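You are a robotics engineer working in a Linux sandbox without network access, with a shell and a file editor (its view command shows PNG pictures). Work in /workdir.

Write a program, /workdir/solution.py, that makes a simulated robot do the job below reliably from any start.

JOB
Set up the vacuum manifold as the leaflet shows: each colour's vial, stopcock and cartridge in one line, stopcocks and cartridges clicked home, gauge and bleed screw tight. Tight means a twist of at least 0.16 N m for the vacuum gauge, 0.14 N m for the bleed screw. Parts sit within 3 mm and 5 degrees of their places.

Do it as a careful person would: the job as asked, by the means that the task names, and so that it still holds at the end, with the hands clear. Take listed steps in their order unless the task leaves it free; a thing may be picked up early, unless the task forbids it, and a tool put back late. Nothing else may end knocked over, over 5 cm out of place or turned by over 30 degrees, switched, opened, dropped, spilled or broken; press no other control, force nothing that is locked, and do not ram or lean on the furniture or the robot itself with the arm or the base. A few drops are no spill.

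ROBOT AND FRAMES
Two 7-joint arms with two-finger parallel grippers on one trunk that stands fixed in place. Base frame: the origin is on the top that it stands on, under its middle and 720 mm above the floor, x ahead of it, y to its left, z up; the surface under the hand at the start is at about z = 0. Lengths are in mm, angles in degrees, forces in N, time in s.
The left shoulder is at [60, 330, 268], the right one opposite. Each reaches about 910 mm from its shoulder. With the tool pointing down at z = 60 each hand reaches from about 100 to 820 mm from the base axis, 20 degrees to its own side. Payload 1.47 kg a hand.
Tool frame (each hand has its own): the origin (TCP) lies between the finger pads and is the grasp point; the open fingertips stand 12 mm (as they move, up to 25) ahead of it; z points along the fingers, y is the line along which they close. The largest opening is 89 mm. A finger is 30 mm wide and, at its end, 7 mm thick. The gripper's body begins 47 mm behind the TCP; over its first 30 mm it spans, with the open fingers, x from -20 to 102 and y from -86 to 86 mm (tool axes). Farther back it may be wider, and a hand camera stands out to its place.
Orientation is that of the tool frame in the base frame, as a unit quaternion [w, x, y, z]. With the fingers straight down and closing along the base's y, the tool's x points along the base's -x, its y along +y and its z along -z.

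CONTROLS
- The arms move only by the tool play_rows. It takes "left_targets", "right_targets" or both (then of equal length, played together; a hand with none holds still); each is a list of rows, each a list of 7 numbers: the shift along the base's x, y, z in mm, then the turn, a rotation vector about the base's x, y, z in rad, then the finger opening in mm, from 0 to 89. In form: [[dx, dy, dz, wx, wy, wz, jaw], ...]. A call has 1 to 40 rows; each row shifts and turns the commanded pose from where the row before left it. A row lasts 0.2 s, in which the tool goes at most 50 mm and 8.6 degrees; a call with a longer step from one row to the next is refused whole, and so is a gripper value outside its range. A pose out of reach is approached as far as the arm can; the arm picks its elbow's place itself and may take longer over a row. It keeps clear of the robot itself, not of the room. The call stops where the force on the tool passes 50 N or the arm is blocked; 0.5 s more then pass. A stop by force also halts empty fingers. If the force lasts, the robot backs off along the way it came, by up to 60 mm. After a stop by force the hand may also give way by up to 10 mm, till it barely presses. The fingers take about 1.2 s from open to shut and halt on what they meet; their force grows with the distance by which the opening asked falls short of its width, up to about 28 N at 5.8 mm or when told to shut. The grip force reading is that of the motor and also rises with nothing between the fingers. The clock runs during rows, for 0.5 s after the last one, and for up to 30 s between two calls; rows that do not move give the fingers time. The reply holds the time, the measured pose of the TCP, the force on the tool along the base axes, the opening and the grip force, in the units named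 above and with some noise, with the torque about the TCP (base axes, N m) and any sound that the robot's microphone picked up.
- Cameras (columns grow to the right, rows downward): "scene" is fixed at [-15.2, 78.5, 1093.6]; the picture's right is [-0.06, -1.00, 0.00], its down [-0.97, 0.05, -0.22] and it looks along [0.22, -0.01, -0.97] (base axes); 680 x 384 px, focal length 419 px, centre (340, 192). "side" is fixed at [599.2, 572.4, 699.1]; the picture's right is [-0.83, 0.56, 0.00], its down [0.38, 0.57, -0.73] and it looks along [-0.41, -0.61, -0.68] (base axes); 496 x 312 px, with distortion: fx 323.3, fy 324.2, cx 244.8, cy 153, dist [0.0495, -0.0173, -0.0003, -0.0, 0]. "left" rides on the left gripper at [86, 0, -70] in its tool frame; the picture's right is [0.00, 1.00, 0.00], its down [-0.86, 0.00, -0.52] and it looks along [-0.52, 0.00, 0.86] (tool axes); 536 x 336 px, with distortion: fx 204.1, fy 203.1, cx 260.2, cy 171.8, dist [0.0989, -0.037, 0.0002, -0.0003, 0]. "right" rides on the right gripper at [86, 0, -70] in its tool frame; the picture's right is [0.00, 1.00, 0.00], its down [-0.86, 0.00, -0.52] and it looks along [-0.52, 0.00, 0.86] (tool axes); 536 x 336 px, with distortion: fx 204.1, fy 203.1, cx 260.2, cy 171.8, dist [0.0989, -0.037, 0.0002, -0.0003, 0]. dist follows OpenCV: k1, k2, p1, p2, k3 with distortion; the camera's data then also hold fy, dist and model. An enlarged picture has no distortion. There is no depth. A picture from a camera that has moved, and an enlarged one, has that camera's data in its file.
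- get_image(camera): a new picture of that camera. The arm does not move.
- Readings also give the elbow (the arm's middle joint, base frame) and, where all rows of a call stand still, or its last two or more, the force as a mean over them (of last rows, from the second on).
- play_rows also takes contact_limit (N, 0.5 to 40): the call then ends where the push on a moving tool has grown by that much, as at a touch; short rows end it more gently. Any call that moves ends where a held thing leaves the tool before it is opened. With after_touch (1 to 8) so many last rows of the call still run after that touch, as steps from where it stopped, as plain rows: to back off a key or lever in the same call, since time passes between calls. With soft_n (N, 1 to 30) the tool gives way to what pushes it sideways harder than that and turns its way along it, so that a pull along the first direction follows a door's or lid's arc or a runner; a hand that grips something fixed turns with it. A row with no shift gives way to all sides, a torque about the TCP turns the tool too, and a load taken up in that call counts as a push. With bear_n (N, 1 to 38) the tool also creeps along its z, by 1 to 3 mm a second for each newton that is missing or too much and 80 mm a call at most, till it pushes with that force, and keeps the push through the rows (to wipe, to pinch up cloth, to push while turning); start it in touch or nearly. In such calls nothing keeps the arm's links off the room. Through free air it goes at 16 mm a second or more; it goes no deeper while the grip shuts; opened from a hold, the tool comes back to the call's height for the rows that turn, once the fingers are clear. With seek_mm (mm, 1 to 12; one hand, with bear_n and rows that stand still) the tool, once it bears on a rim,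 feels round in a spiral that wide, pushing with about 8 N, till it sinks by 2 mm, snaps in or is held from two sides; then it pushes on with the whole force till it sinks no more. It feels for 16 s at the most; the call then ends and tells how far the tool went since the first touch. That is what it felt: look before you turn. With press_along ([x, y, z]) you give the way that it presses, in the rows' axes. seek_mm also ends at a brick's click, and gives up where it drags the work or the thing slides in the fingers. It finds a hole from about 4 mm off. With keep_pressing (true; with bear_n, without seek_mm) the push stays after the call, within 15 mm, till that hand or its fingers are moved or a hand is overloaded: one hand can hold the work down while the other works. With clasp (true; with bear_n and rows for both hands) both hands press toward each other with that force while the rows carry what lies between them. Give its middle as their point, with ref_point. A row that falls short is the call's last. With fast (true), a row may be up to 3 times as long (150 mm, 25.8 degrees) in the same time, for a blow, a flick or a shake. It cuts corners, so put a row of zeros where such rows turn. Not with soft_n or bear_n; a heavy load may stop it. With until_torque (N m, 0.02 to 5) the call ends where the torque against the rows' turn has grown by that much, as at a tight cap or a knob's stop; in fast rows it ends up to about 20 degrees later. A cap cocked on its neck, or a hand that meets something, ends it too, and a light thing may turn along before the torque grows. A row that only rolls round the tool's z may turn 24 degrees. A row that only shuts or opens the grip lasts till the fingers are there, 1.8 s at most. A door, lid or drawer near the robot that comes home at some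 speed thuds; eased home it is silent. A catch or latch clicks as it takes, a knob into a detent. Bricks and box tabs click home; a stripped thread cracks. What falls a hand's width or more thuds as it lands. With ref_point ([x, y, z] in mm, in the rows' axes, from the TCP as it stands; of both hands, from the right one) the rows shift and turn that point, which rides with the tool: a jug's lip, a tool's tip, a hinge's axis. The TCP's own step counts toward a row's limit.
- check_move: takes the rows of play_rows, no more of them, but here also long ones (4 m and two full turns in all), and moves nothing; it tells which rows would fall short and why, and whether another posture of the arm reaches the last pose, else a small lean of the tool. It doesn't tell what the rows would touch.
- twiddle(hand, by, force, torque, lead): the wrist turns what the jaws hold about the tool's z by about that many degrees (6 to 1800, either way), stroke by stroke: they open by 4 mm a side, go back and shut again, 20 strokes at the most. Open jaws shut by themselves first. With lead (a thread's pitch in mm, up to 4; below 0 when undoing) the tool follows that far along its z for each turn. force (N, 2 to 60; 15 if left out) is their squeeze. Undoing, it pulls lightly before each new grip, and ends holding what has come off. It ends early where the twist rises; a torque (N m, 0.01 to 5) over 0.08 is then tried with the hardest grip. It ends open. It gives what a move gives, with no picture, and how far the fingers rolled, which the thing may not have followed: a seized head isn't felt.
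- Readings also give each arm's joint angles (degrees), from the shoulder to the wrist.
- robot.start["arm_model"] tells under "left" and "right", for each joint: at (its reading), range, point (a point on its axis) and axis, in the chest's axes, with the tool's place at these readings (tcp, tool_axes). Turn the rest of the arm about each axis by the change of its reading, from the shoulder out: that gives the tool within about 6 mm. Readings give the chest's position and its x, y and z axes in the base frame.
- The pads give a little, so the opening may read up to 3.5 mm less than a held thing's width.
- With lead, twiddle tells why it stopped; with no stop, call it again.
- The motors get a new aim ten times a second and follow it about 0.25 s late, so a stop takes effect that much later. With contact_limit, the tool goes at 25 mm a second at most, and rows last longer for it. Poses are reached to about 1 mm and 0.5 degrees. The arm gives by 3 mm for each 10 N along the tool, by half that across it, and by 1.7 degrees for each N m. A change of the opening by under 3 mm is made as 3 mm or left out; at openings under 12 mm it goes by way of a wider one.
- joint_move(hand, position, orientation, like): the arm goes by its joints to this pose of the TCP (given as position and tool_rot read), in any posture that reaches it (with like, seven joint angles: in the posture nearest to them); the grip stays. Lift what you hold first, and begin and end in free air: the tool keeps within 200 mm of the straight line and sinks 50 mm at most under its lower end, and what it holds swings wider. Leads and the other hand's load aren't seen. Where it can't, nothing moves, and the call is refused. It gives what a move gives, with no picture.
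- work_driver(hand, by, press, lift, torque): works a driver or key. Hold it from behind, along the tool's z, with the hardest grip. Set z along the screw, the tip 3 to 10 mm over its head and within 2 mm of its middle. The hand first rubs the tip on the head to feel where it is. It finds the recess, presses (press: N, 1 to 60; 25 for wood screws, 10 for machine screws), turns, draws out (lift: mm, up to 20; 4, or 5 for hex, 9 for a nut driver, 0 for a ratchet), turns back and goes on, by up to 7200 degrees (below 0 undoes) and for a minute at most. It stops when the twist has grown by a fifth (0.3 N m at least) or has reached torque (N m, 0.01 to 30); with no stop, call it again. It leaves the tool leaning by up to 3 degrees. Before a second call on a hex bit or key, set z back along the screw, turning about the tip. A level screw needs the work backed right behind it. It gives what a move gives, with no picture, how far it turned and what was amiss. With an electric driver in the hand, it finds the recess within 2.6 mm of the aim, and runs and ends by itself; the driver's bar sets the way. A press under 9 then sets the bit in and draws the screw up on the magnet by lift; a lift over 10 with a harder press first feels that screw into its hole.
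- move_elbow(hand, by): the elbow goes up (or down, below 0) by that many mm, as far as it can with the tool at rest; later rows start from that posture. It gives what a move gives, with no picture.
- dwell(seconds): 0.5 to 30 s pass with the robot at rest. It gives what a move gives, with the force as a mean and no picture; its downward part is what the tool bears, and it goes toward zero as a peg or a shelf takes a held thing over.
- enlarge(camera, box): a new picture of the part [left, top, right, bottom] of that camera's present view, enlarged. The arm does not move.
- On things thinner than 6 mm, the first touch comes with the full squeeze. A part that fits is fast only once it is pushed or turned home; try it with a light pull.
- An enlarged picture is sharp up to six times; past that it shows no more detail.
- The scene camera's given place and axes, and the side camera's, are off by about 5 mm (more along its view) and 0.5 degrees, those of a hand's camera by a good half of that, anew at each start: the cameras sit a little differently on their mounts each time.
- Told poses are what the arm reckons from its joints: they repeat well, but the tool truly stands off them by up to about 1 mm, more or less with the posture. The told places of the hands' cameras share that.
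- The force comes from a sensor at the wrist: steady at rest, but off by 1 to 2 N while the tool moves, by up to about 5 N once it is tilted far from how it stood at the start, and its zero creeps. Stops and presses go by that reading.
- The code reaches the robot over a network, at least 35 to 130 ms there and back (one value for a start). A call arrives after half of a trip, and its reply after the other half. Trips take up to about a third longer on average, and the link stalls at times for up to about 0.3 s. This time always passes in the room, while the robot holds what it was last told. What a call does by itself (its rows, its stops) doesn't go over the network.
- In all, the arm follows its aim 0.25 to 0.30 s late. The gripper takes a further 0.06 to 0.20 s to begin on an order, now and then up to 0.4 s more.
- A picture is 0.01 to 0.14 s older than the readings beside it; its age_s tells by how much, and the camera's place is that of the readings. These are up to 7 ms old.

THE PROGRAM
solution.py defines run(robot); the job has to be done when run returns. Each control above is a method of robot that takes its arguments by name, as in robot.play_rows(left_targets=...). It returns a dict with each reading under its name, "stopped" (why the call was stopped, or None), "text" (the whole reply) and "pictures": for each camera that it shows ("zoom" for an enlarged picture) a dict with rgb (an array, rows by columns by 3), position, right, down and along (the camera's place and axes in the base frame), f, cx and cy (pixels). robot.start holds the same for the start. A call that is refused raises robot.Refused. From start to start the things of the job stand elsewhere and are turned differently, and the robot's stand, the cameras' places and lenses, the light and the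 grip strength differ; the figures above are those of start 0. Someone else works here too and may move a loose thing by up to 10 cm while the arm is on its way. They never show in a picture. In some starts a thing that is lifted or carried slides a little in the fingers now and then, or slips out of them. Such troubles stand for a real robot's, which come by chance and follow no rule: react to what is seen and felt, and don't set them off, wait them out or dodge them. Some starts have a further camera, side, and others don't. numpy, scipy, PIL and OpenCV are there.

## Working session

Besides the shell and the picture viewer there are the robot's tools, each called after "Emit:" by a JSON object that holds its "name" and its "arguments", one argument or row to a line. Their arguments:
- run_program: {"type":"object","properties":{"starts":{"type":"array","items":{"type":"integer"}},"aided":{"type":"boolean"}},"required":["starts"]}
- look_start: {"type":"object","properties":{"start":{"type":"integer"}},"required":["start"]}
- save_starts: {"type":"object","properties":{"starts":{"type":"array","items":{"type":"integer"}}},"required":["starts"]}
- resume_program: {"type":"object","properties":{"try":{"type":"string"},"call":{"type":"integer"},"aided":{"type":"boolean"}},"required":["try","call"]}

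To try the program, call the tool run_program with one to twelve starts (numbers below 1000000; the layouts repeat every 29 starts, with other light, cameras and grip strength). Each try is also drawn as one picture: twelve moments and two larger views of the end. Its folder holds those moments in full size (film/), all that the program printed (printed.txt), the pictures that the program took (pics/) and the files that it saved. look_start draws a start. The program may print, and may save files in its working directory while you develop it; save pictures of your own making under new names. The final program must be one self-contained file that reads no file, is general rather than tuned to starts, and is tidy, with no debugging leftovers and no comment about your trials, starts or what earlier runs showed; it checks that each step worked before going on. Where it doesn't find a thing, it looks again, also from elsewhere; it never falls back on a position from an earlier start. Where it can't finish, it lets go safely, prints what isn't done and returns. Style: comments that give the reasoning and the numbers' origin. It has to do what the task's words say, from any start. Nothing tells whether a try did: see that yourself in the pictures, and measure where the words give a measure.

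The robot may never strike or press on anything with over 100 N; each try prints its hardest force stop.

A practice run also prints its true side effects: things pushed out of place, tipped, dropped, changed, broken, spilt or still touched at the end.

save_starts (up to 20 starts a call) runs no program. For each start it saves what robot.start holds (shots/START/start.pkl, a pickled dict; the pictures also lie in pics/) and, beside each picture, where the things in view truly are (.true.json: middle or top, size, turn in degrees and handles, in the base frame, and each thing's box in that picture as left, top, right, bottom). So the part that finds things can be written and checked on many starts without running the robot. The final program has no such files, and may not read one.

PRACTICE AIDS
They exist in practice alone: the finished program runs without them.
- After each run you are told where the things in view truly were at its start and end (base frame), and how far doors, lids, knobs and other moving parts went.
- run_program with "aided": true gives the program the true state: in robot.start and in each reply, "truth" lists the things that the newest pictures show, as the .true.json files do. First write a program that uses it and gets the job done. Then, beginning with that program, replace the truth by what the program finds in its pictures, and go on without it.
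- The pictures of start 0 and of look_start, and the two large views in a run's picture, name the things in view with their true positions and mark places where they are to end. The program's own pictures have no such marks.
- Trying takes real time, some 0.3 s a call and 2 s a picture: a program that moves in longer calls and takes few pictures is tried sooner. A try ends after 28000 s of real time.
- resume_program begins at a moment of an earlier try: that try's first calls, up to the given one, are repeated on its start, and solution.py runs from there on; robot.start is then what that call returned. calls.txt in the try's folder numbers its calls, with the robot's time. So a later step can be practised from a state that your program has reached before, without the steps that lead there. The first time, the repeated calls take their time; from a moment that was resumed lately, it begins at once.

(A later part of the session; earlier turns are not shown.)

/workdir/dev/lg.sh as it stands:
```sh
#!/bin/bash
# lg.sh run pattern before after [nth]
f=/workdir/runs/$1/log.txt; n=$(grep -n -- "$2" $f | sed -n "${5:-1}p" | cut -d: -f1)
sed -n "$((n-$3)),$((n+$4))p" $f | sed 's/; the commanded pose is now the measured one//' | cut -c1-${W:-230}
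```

View /workdir/runs/021_start113/film.png

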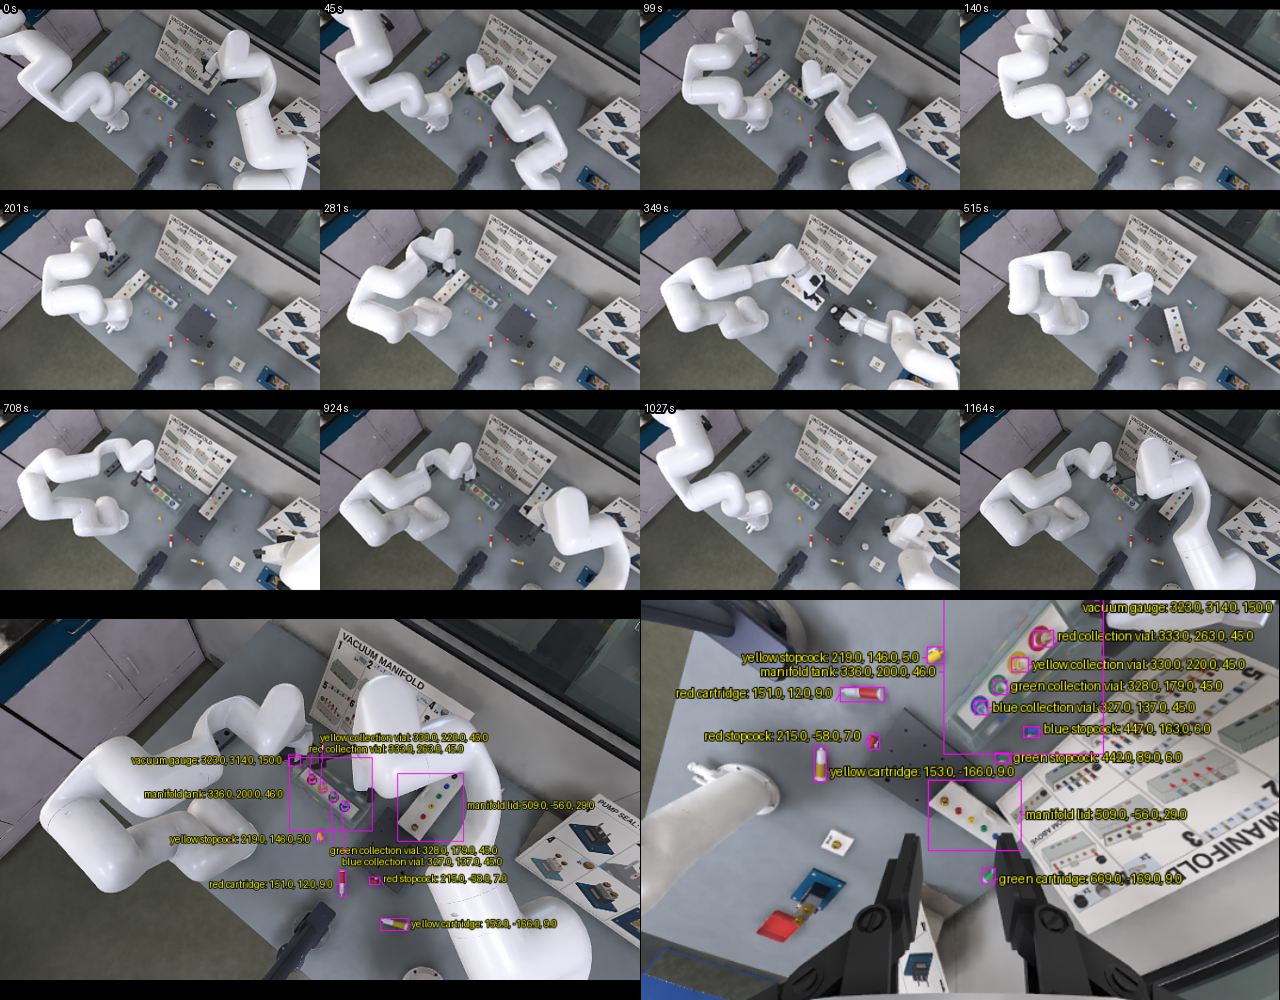

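```bash
cd /workdir && W=230 dev/lg.sh 021_start113 "SETBACK the vacuum gauge" 0 11 1; W=400 dev/lg.sh 021_start113 "SETBACK the vacuum gauge" 5 18 2;  W=200 dev/lg.sh 021_start113 "PICK manifold lid" 0 24
```

```text
SETBACK the vacuum gauge didn't go in
   . 410.8 #264 l play_  [322.1, 315.8, 156.6] F [1.4, 0.9, 0.1] gap 39.2 
   . 412.6 #265 l play_  [321.4, 315.3, 184.3] F [-0.1, 0.0, 0.1] gap 39.2 
@55 seating took 0.0
SET vacuum gauge left [[323.9, 315.1, 152.7] z[-0.001, -0.011, -1.0] x[-0.0, 1.0, -0.01]] cost 0.07
   . 415.3 #266 l joint {'dq': 1.7} [323.7, 314.9, 179.7] F [-0.1, 0.0, 0.1] gap 39.2 
   . 416.2 #268 l play_  [324.9, 315.5, 180.6] F [-0.3, 0.0, 0.1] gap 39.2 
@56 track
track manifold lid 0.46 [[328.8, 209.5, 86.0] z[0.0, 0.0, 1.0] x[0.0, -1.0, 0.0]] moved 1.54 pic #269 err [-0.2, 0.5, 0.0] tilt 0/0 yaw -90.0
@57 fit_grip
fit_grip vacuum gauge 1 0.77 tip,top moved [[0.25, -0.65, -0.42], [-1.27, -0.41, -0.37]] grip [[1.2, -0.6, 48.8] z[-0.052, 0.005, -0.999] x[-0.0, -1.0, -0.0]] pic #270 err [0.3, -0.6, -1.0] tilt 2/3 yaw -34.0
   . 417.3 #271 l play_  [321.9, 315.3, 180.2] F [0.0, -0.2, 0.1] gap 39.2 
   . 441.9 #281 l play_ {'bear_n': 9, 'seek_mm': 4} [322.4, 316.6, 153.4] F [-0.4, 1.0, 0.6] gap 39.2 ['the left tool went since the first touch: [-0.8, 0.6, -0.5]', 'stopped in row 10 (left hand): it sank and bears again, or is held from two sides']
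  seek gauge [0.18, 0.02, 1.16]
   . 443.4 #282 l play_  [322.3, 316.6, 153.5] F [0.0, -0.4, 0.3] gap 39.2 
   . 444.8 #283 l play_  [322.7, 316.7, 154.9] F [-0.3, -0.3, 0.3] gap 39.2 
   . 446.2 #284 l play_  [322.5, 316.8, 156.1] F [-0.3, -0.1, 0.2] gap 39.2 
SETBACK the vacuum gauge didn't go in
   . 447.0 #285 l play_  [322.5, 316.8, 156.1] F [0.1, -0.2, 0.2] gap 39.2 
   . 448.0 #286 l play_  [322.4, 316.8, 183.9] F [0.0, 0.0, 0.3] gap 39.2 
@58 staging took 0.2
ASIDE vacuum gauge left [[308.4, -239.5, 48.8] z[0.052, 0.0, -0.999] x[-1.0, 0.0, -0.05]]
   . 453.1 #287 l joint {'dq': 2.0} [308.2, -239.8, 109.7] F [-0.2, 0.0, -1.2] gap 39.2 
   . 454.0 #289 l play_  [308.7, -239.3, 108.8] F [-0.3, -0.5, -1.3] gap 39.2 
   . 456.2 #290 l play_ {'contact_limit': 3} [308.5, -238.9, 82.8] F [0.0, 0.1, -0.8] gap 39.2 ["stopped in row 8 (left hand): the force on the tool changed by as much as was asked; the commanded pose now lies on the row's line, as far along as the tool got"]
   . 457.4 #291 l play_  [308.9, -239.2, 83.1] F [-0.1, -0.2, 0.1] gap 53.2 
   . 458.5 #292 l play_  [308.6, -239.2, 111.3] F [-0.3, -0.1, -0.3] gap 53.2 
   . 460.8 #293 l joint {'dq': 0.6} [305.0, 162.7, 179.3] F [-0.4, -0.2, 0.3] gap 53.2 
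   . 462.7 #295 l joint {'dq': 0.3} [305.3, 289.1, 167.3] F [0.4, -1.2, 0.2] gap 53.2 
@59 locate
  fit_at bleed screw 0.79 [[197.8, 225.0, -0.4] z[-0.036, 0.025, 0.999] x[0.86, -0.5, 0.04]] 0.78 [[197.0, 225.6, -0.0] z[-0.0, 0.0, 1.0] x[1.0, -0.04, 0.0]]
  fit_at bleed screw 0.43 [[229.6, 151.3, 1.6] z[-0.276, -0.439, 0.855] x[0.74, -0.66, -0.1]] 0.46 [[221.7, 140.9, 30.0] z[-0.0, 0.0, -1.0] x[1.0, -0.04, -0.0]]
  fit_at bleed screw 0.82 [[197.9, 225.1, -0.3] z[-0.038, 0.02, 0.999] x[0.94, -0.34, 0.04]] 0.77 [[197.0, 225.6, -0.0] z[-0.0, 0.0, 1.0] x[0.99, -0.13, 0.0]]
  fit_at bleed screw 0.4 [[223.0, 151.5, 47.8] z[0.003, -0.001, -1.0] x[0.99, -0.17, 0.0]] 0.39 [[222.9, 151.0, 0.0] z[0.0, 0.0, 1.0] x[0.98, -0.18, -0.0]]
  fit_at vacuum gauge 0 [[200.7, 246.7, -5.9] z[-0.253, -0.562, 0.787] x[0.91, -0.41, -0.0]] 0.07 [[193.8, 228.6, -0.0] z[0.0, -0.0, 1.0] x[1.0, 0.02, -0.0]]
locate bleed screw 0.82 [[197.0, 225.6, -0.0] z[-0.0, 0.0, 1.0] x[0.99, -0.13, 0.0]] rivals [0.07] pic #296 err [-0.0, -0.4, -0.1] tilt 0/0 yaw 109.0
PICK manifold lid left set in cost 1.26 tool [[269.3, 429.6, 45.7] z[-0.208, 0.011, -0.978] x[0.98, -0.05, -0.21]] w 10.0 24.0 grip [[6.4, 31.0, 45.4] z[-0.208, -0.0, -0.978] x[0.98, 0.0, -0.21]] pic 
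   . 276.2 #179 l play_  [326.5, 508.8, 183.5] F [0.0, -0.3, 0.0] gap 23.6 
   . 280.7 #180 l joint {'dq': 0.7} [282.4, 428.9, 169.5] F [0.3, -0.3, -0.5] gap 23.6 
   . 281.7 #181 l joint {'dq': 0.5} [282.4, 428.9, 109.3] F [0.3, -0.4, 0.0] gap 23.6 
   . 282.7 #183 l play_  [282.3, 428.7, 109.2] F [0.4, -0.3, -0.2] gap 23.6 
@39 track
track manifold lid 0.78 [[265.0, 399.5, 0.0] z[0.0, 0.0, 1.0] x[1.0, -0.06, -0.0]] moved 0.88 pic #184 err [0.0, 0.5, 0.0] tilt 0/0 yaw -3.0
   . 283.7 #185 l play_  [282.0, 429.7, 99.6] F [0.0, -0.2, -0.1] gap 23.6 
   . 287.9 #186 l play_ {'contact_limit': 4} [270.4, 430.0, 45.3] F [0.2, -0.5, 0.0] gap 23.6 
   . 289.1 #187 l play_  [270.6, 430.1, 45.4] F [0.5, -0.6, 0.7] gap 10.0 
   . 290.6 #188 l play_  [270.3, 430.2, 102.0] F [0.3, -0.2, -3.1] gap 10.0 
@40 seating took 0.0
SET manifold lid left [[361.3, 205.8, 131.4] z[-0.002, 0.209, -0.978] x[-0.0, -0.98, -0.21]] cost 0.0
   . 292.1 #189 l joint {'dq': 1.1} [270.9, 430.2, 162.2] F [0.1, -0.2, -3.0] gap 10.0 
   . 293.8 #190 l joint {'dq': 0.4} [361.0, 205.5, 157.6] F [-0.1, -0.2, -3.1] gap 10.0 
   . 294.7 #192 l play_  [361.1, 205.6, 157.7] F [-0.3, -0.3, -3.0] gap 10.0 
   . 296.0 #193 l play_  [291.8, 206.4, 167.0] F [-0.2, -0.4, -3.1] gap 10.0 
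@41 track
track tank 0.67 [[330.4, 210.2, 0.0] z[0.0, -0.0, 1.0] x[0.0, -1.0, -0.0]] moved 0.65 pic #194 err [0.4, 0.2, 0.0] tilt 0/0 yaw -90.0
@42 fit_grip
fit_grip manifold lid 1 0.71 tip,top moved [[-0.05, 0.61, -0.63], [-0.05, 0.84, -0.63]] grip [[5.7, 31.5, 44.6] z[-0.209, 0.008, -0.978] x[0.98, -0.0, -0.21]] pic #195 err [0.9, 0.3, 0.4] tilt 0/0 yaw
   . 297.6 #196 l play_  [362.9, 206.4, 156.3] F [-0.5, -0.2, -3.1] gap 10.0 
   . 298.6 #197 l dwell {'seconds': 0.5} [362.1, 206.2, 156.2] F [-0.6, -0.3, -3.2] gap 10.0 
   . 300.8 #198 l play_ {'contact_limit': 4} [361.9, 206.0, 140.7] F [-0.4, -0.5, -3.0] gap 10.0 
   . 301.6 #199 l play_  [362.7, 206.8, 140.7] F [-0.2, -0.2, -3.2] gap 10.0 
```

```bash
cd /workdir && grep -n "#47[0-9] \|#46[5-9] \|lever" runs/021_start115/log.txt | sed -n 1,40p | cut -c1-220
```

```text
518:  lever 0.92
611:  lever 49.22
612:   . 989.0 #465 l play_  [322.2, 134.1, 149.2] F [-2.0, -12.3, 2.2] gap 13.2 
614:fit_grip yellow stopcock 1 0.57 tip,top moved [[0.63, -0.18, 0.51], [0.4, -0.14, 0.42]] grip [[-8.6, 0.5, 44.4] z[0.355, 0.001, -0.935] x[0.93, 0.07, 0.35]] pic #466 err [3.5, -1.4, -1.8] tilt 21/6 yaw -120.0
615:  lever -30.11
616:   . 991.0 #467 l play_  [322.1, 132.8, 149.2] F [-0.2, -2.9, 4.6] gap 13.2 
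618:fit_grip yellow stopcock 1 0.71 tip,top moved [[0.38, 0.29, 0.18], [-0.06, 0.4, 0.02]] grip [[-8.2, 0.7, 44.5] z[0.339, 0.005, -0.941] x[0.66, -0.71, 0.24]] pic #468 err [3.8, -1.2, -1.6] tilt 20/4 yaw -90.0
619:  lever 50.93
620:   . 993.5 #469 l play_  [322.7, 136.6, 149.4] F [-2.7, -11.0, 2.6] gap 13.2 
621:   . 996.1 #470 l play_ {'bear_n': 22, 'soft_n': 2} [323.3, 132.8, 146.1] F [-1.7, -0.5, 22.2] gap 12.4 ['heard: snap']
623:   . 997.0 #471 l play_  [322.6, 132.9, 146.3] F [1.7, -5.5, 8.7] gap 12.4 
624:   . 997.8 #472 l play_  [322.6, 132.9, 146.3] F [2.7, -6.2, 6.1] gap 12.4 
625:   . 998.7 #473 l play_  [322.5, 132.9, 146.3] F [4.3, -5.3, 2.3] gap 12.4 
626:   . 1000.8 #474 l play_  [322.4, 132.9, 146.2] F [0.0, -0.3, -0.2] gap 26.4 
627:   . 1001.9 #475 l play_  [320.8, 134.8, 171.8] F [0.0, -0.4, -0.3] gap 26.4 
628:HOME yellow stopcock pic #476 err [-2.7, -3.3, 0.2] tilt 0/0 yaw -152.0
629:   . 1008.3 #477 r joint {'dq': 6.6} [461.8, -163.0, 229.8] F [-0.8, 0.9, 0.5] gap 32.0 
630:   . 1009.6 #478 r joint {'dq': 1.2} [538.6, -131.0, 169.2] F [-0.8, 1.1, 0.2] gap 32.0 
777:  lever -20.41
781:  lever -0.82
831:  lever -0.82
897:  lever 47.27
901:  lever -28.28
905:  lever -0.03
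```

```bash
cd /workdir && cp solution.py /tmp/solution_dev.py && cat > solution.py <<'E'
import numpy as np
def run(robot):
    def show(tag, r):
        print(tag, r['left_position'], 'F', r['left_ft_force'], 'T', r['left_wrist_torque'], 'gap', r['left_finger_gap'], r['stopped'])
    def truth(names):
        r = robot.get_image(camera='left')
        print([(t['name'], t['centre'], t['tilt'], t['yaw']) for t in r.get('truth') or [] if any(n in t['name'] for n in names)])
    s = robot.start
    if s['left_position'][1] > 250:
        show('0', robot.dwell(seconds=1)); truth(['lid', 'gauge'])
        for k in range(9):
            robot.play_rows(left_targets=[[0, 0, 2 if k < 6 else 6, 0, 0, 0, 0]])
            show(k, robot.dwell(seconds=1)); truth(['lid', 'gauge'])
        robot.play_rows(left_targets=[[0, 0, -3, 0, 0, 0, 0]] * 10)
        show('back', robot.dwell(seconds=1)); truth(['lid', 'gauge'])
    else:
        show('0', robot.dwell(seconds=1)); truth(['lid', 'yellow stop', 'tank'])
        for k in range(4):
            robot.play_rows(left_targets=[[0, 0, 0, 0, 0, 0.05, 0]] * 2)
            show(k, robot.dwell(seconds=1)); truth(['lid', 'yellow stop', 'tank'])
E
```

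```text
(no output)
```

Emit:
{"name": "resume_program", "arguments": {
  "try": "021_start113",
  "call": 280,
  "aided": true
}}

```text
start 113: the program ran to its end; ended at 455 s after 32 calls; force stops 0; side effects: sp gauge is still touched; picture: runs/024_start113/film.png
truly, at the start (base frame, mm): manifold lid middle [265.0, 399.0, 19.0], turned -3.0 degrees; red collection vial middle [342.0, 571.0, 42.0], turned -95.0 degrees; yellow collection vial middle [250.0, 579.0, 42.0], turned -95.0 degrees; green collection vial middle [387.0, 567.0, 42.0], turned -95.0 degrees; blue collection vial middle [296.0, 575.0, 42.0], turned -95.0 degrees; vacuum gauge middle [273.0, -163.0, 20.0], turned -178.0 degrees; bleed screw middle [197.0, 226.0, 15.0], turned 109.0 degrees; red stopcock middle [215.0, -58.0, 7.0], turned 12.0 degrees; yellow stopcock middle [219.0, 146.0, 5.0], turned -26.0 degrees; green stopcock middle [442.0, 89.0, 6.0], turned 140.0 degrees; blue stopcock middle [447.0, 163.0, 6.0], turned 138.0 degrees; red cartridge middle [151.0, 12.0, 9.0], turned -144.0 degrees; yellow cartridge middle [153.0, -166.0, 9.0], turned 113.0 degrees; green cartridge middle [552.0, -140.0, 9.0], turned 80.0 degrees; blue cartridge middle [424.0, -75.0, 9.0], turned -12.0 degrees; leaflet middle [609.0, 210.0, 133.0], turned -90.0 degrees
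truly, at the end (base frame, mm): manifold lid middle [330.0, 210.0, 105.0], turned -90.0 degrees; red collection vial middle [324.0, 273.0, 45.0], turned 137.0 degrees; yellow collection vial middle [324.0, 231.0, 45.0], turned -149.0 degrees; green collection vial middle [324.0, 189.0, 45.0], turned 76.0 degrees; blue collection vial middle [324.0, 147.0, 45.0], turned 36.0 degrees; vacuum gauge middle [323.0, 316.0, 125.0], turned -34.0 degrees; bleed screw middle [197.0, 226.0, 15.0], turned 109.0 degrees; red stopcock middle [215.0, -58.0, 7.0], turned 12.0 degrees; yellow stopcock middle [219.0, 146.0, 5.0], turned -26.0 degrees; green stopcock middle [442.0, 89.0, 6.0], turned 140.0 degrees; blue stopcock middle [447.0, 163.0, 6.0], turned 138.0 degrees; red cartridge middle [151.0, 12.0, 9.0], turned -144.0 degrees; yellow cartridge middle [153.0, -166.0, 9.0], turned 113.0 degrees; green cartridge middle [552.0, -140.0, 9.0], turned 80.0 degrees; blue cartridge middle [424.0, -75.0, 9.0], turned -12.0 degrees; manifold tank middle [330.0, 210.0, 46.0], turned -90.0 degrees
0 [323.6, 316.3, 154.7] F [-0.7, 0.8, 0.7] T [-0.03, -0.05, -0.01] gap 39.2 None
[('manifold lid', [330.0, 210.0, 105.0], 0, -90.0), ('vacuum gauge', [323.0, 316.0, 125.0], 0, -34.0)]
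0 [323.5, 316.1, 156.9] F [0.3, -0.1, 0.2] T [0.1, -0.05, 0.0] gap 39.2 None
[('manifold lid', [329.0, 210.0, 106.0], 1, -90.0), ('vacuum gauge', [323.0, 316.0, 127.0], 1, -34.0)]
1 [323.6, 316.2, 159.0] F [0.3, -0.3, 0.1] T [0.12, -0.01, 0.01] gap 39.2 None
[('manifold lid', [329.0, 210.0, 107.0], 1, -90.0), ('vacuum gauge', [323.0, 316.0, 129.0], 1, -34.0)]
2 [323.4, 316.2, 160.7] F [0.0, -0.6, 0.3] T [0.18, -0.02, 0.01] gap 39.2 None
[('manifold lid', [329.0, 210.0, 108.0], 1, -90.0), ('vacuum gauge', [323.0, 316.0, 130.0], 1, -34.0)]
3 [323.5, 316.4, 163.0] F [0.0, -0.3, 0.0] T [0.14, -0.02, 0.01] gap 39.2 None
[('manifold lid', [329.0, 211.0, 109.0], 2, -90.0), ('vacuum gauge', [323.0, 316.0, 133.0], 2, -34.0)]
4 [323.4, 316.5, 165.0] F [0.0, -0.2, 0.0] T [0.14, 0.0, -0.01] gap 39.2 None
[('manifold lid', [329.0, 211.0, 111.0], 3, -90.0), ('vacuum gauge', [323.0, 316.0, 135.0], 3, -34.0)]
5 [323.4, 316.1, 166.2] F [0.0, -0.3, 0.4] T [0.13, -0.02, -0.01] gap 39.2 None
[('manifold lid', [329.0, 211.0, 111.0], 3, -90.0), ('vacuum gauge', [323.0, 316.0, 136.0], 3, -34.0)]
6 [323.2, 316.1, 172.7] F [-0.1, 0.0, 0.2] T [0.11, -0.02, -0.02] gap 39.2 None
[('manifold lid', [329.0, 212.0, 115.0], 4, -90.0), ('vacuum gauge', [323.0, 316.0, 143.0], 4, -34.0)]
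7 [323.7, 316.2, 179.1] F [0.0, -0.1, -0.1] T [0.08, -0.03, 0.02] gap 39.2 None
[('manifold lid', [330.0, 213.0, 118.0], 6, -90.0), ('vacuum gauge', [323.0, 317.0, 149.0], 6, -34.0)]
8 [323.6, 316.5, 184.8] F [-0.1, -0.1, 0.0] T [0.14, -0.01, -0.02] gap 39.2 None
[('manifold lid', [330.0, 214.0, 121.0], 7, -90.0), ('vacuum gauge', [323.0, 317.0, 154.0], 7, -34.0)]
back [323.8, 316.5, 155.1] F [-0.1, 0.7, 0.3] T [-0.05, -0.03, 0.01] gap 39.2 None
[('manifold lid', [330.0, 210.0, 105.0], 0, -90.0), ('vacuum gauge', [323.0, 316.0, 125.0], 0, -34.0)]
```

Emit:
{"name": "resume_program", "arguments": {
  "try": "021_start115",
  "call": 472,
  "aided": true
}}

```text
start 115: the program ran to its end; ended at 1022 s after 14 calls; force stops 1, the hardest at 50 N; side effects: none; picture: runs/025_start115/film.png
truly, at the start (base frame, mm): manifold lid middle [327.0, 330.0, 19.0], turned 3.0 degrees; red collection vial middle [265.0, 457.0, 42.0], turned -84.0 degrees; yellow collection vial middle [173.0, 448.0, 42.0], turned -84.0 degrees; green collection vial middle [311.0, 461.0, 42.0], turned -84.0 degrees; blue collection vial middle [219.0, 452.0, 42.0], turned -84.0 degrees; vacuum gauge middle [167.0, -219.0, 19.0], turned -81.0 degrees; bleed screw middle [527.0, -119.0, 15.0], turned 15.0 degrees; red stopcock middle [259.0, -284.0, 6.0], turned 169.0 degrees; yellow stopcock middle [436.0, -205.0, 6.0], turned -77.0 degrees; green stopcock middle [389.0, -93.0, 23.0], turned 0.0 degrees; blue stopcock middle [425.0, -70.0, 5.0], turned 8.0 degrees; red cartridge middle [380.0, -299.0, 9.0], turned -168.0 degrees; yellow cartridge middle [421.0, 30.0, 9.0], turned -136.0 degrees; green cartridge middle [215.0, 52.0, 9.0], turned 142.0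 degrees; blue cartridge middle [121.0, -18.0, 9.0], turned -67.0 degrees; leaflet middle [579.0, 147.0, 133.0], turned -88.0 degrees
truly, at the end (base frame, mm): manifold lid middle [330.0, 111.0, 105.0], turned -90.0 degrees; red collection vial middle [324.0, 174.0, 45.0], turned -112.0 degrees; yellow collection vial middle [325.0, 132.0, 45.0], turned 79.0 degrees; green collection vial middle [324.0, 90.0, 45.0], turned -144.0 degrees; blue collection vial middle [323.0, 47.0, 45.0], turned 92.0 degrees; vacuum gauge middle [324.0, 217.0, 122.0], turned -17.0 degrees; bleed screw middle [323.0, 5.0, 118.0], turned -170.0 degrees; red stopcock middle [500.0, -177.0, 5.0], turned 57.0 degrees; yellow stopcock middle [322.0, 135.0, 118.0], turned -144.0 degrees; green stopcock middle [389.0, -93.0, 23.0], turned 0.0 degrees; blue stopcock middle [425.0, -70.0, 5.0], turned 8.0 degrees; red cartridge middle [380.0, -299.0, 9.0], turned -168.0 degrees; yellow cartridge middle [421.0, 30.0, 9.0], turned -136.0 degrees; green cartridge middle [215.0, 52.0, 9.0], turned 142.0 degrees; blue cartridge middle [121.0, -18.0, 9.0], turned -67.0 degrees; manifold tank middle [330.0, 111.0, 46.0], turned -90.0 degrees
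0 [319.9, 134.6, 171.3] F [0.0, -0.5, -0.4] T [0.08, 0.01, 0.02] gap 26.0 None
[('manifold lid', [330.0, 111.0, 105.0], 0, -90.0), ('yellow stopcock', [322.0, 135.0, 118.0], 0, -144.0), ('manifold tank', [330.0, 111.0, 46.0], 0, -90.0)]
0 [320.6, 134.3, 171.2] F [0.1, -0.5, -0.2] T [0.09, 0.04, 0.02] gap 0.0 None
[('manifold lid', [330.0, 111.0, 105.0], 0, -90.0), ('yellow stopcock', [322.0, 135.0, 118.0], 0, -144.0), ('manifold tank', [330.0, 111.0, 46.0], 0, -90.0)]
1 [320.1, 134.1, 171.8] F [-0.1, -0.6, -0.1] T [0.09, 0.02, 0.02] gap 0.0 None
[('manifold lid', [330.0, 111.0, 105.0], 0, -90.0), ('yellow stopcock', [322.0, 135.0, 118.0], 0, -144.0), ('manifold tank', [330.0, 111.0, 46.0], 0, -90.0)]
2 [320.1, 134.2, 171.6] F [0.2, -0.5, -0.3] T [0.08, 0.04, 0.02] gap 0.0 None
[('manifold lid', [330.0, 111.0, 105.0], 0, -90.0), ('yellow stopcock', [322.0, 135.0, 118.0], 0, -144.0), ('manifold tank', [330.0, 111.0, 46.0], 0, -90.0)]
3 [320.0, 134.2, 171.5] F [-0.1, -0.5, -0.3] T [0.08, 0.0, 0.03] gap 0.0 None
[('manifold lid', [330.0, 111.0, 105.0], 0, -90.0), ('yellow stopcock', [322.0, 135.0, 118.0], 0, -144.0), ('manifold tank', [330.0, 111.0, 46.0], 0, -90.0)]
```

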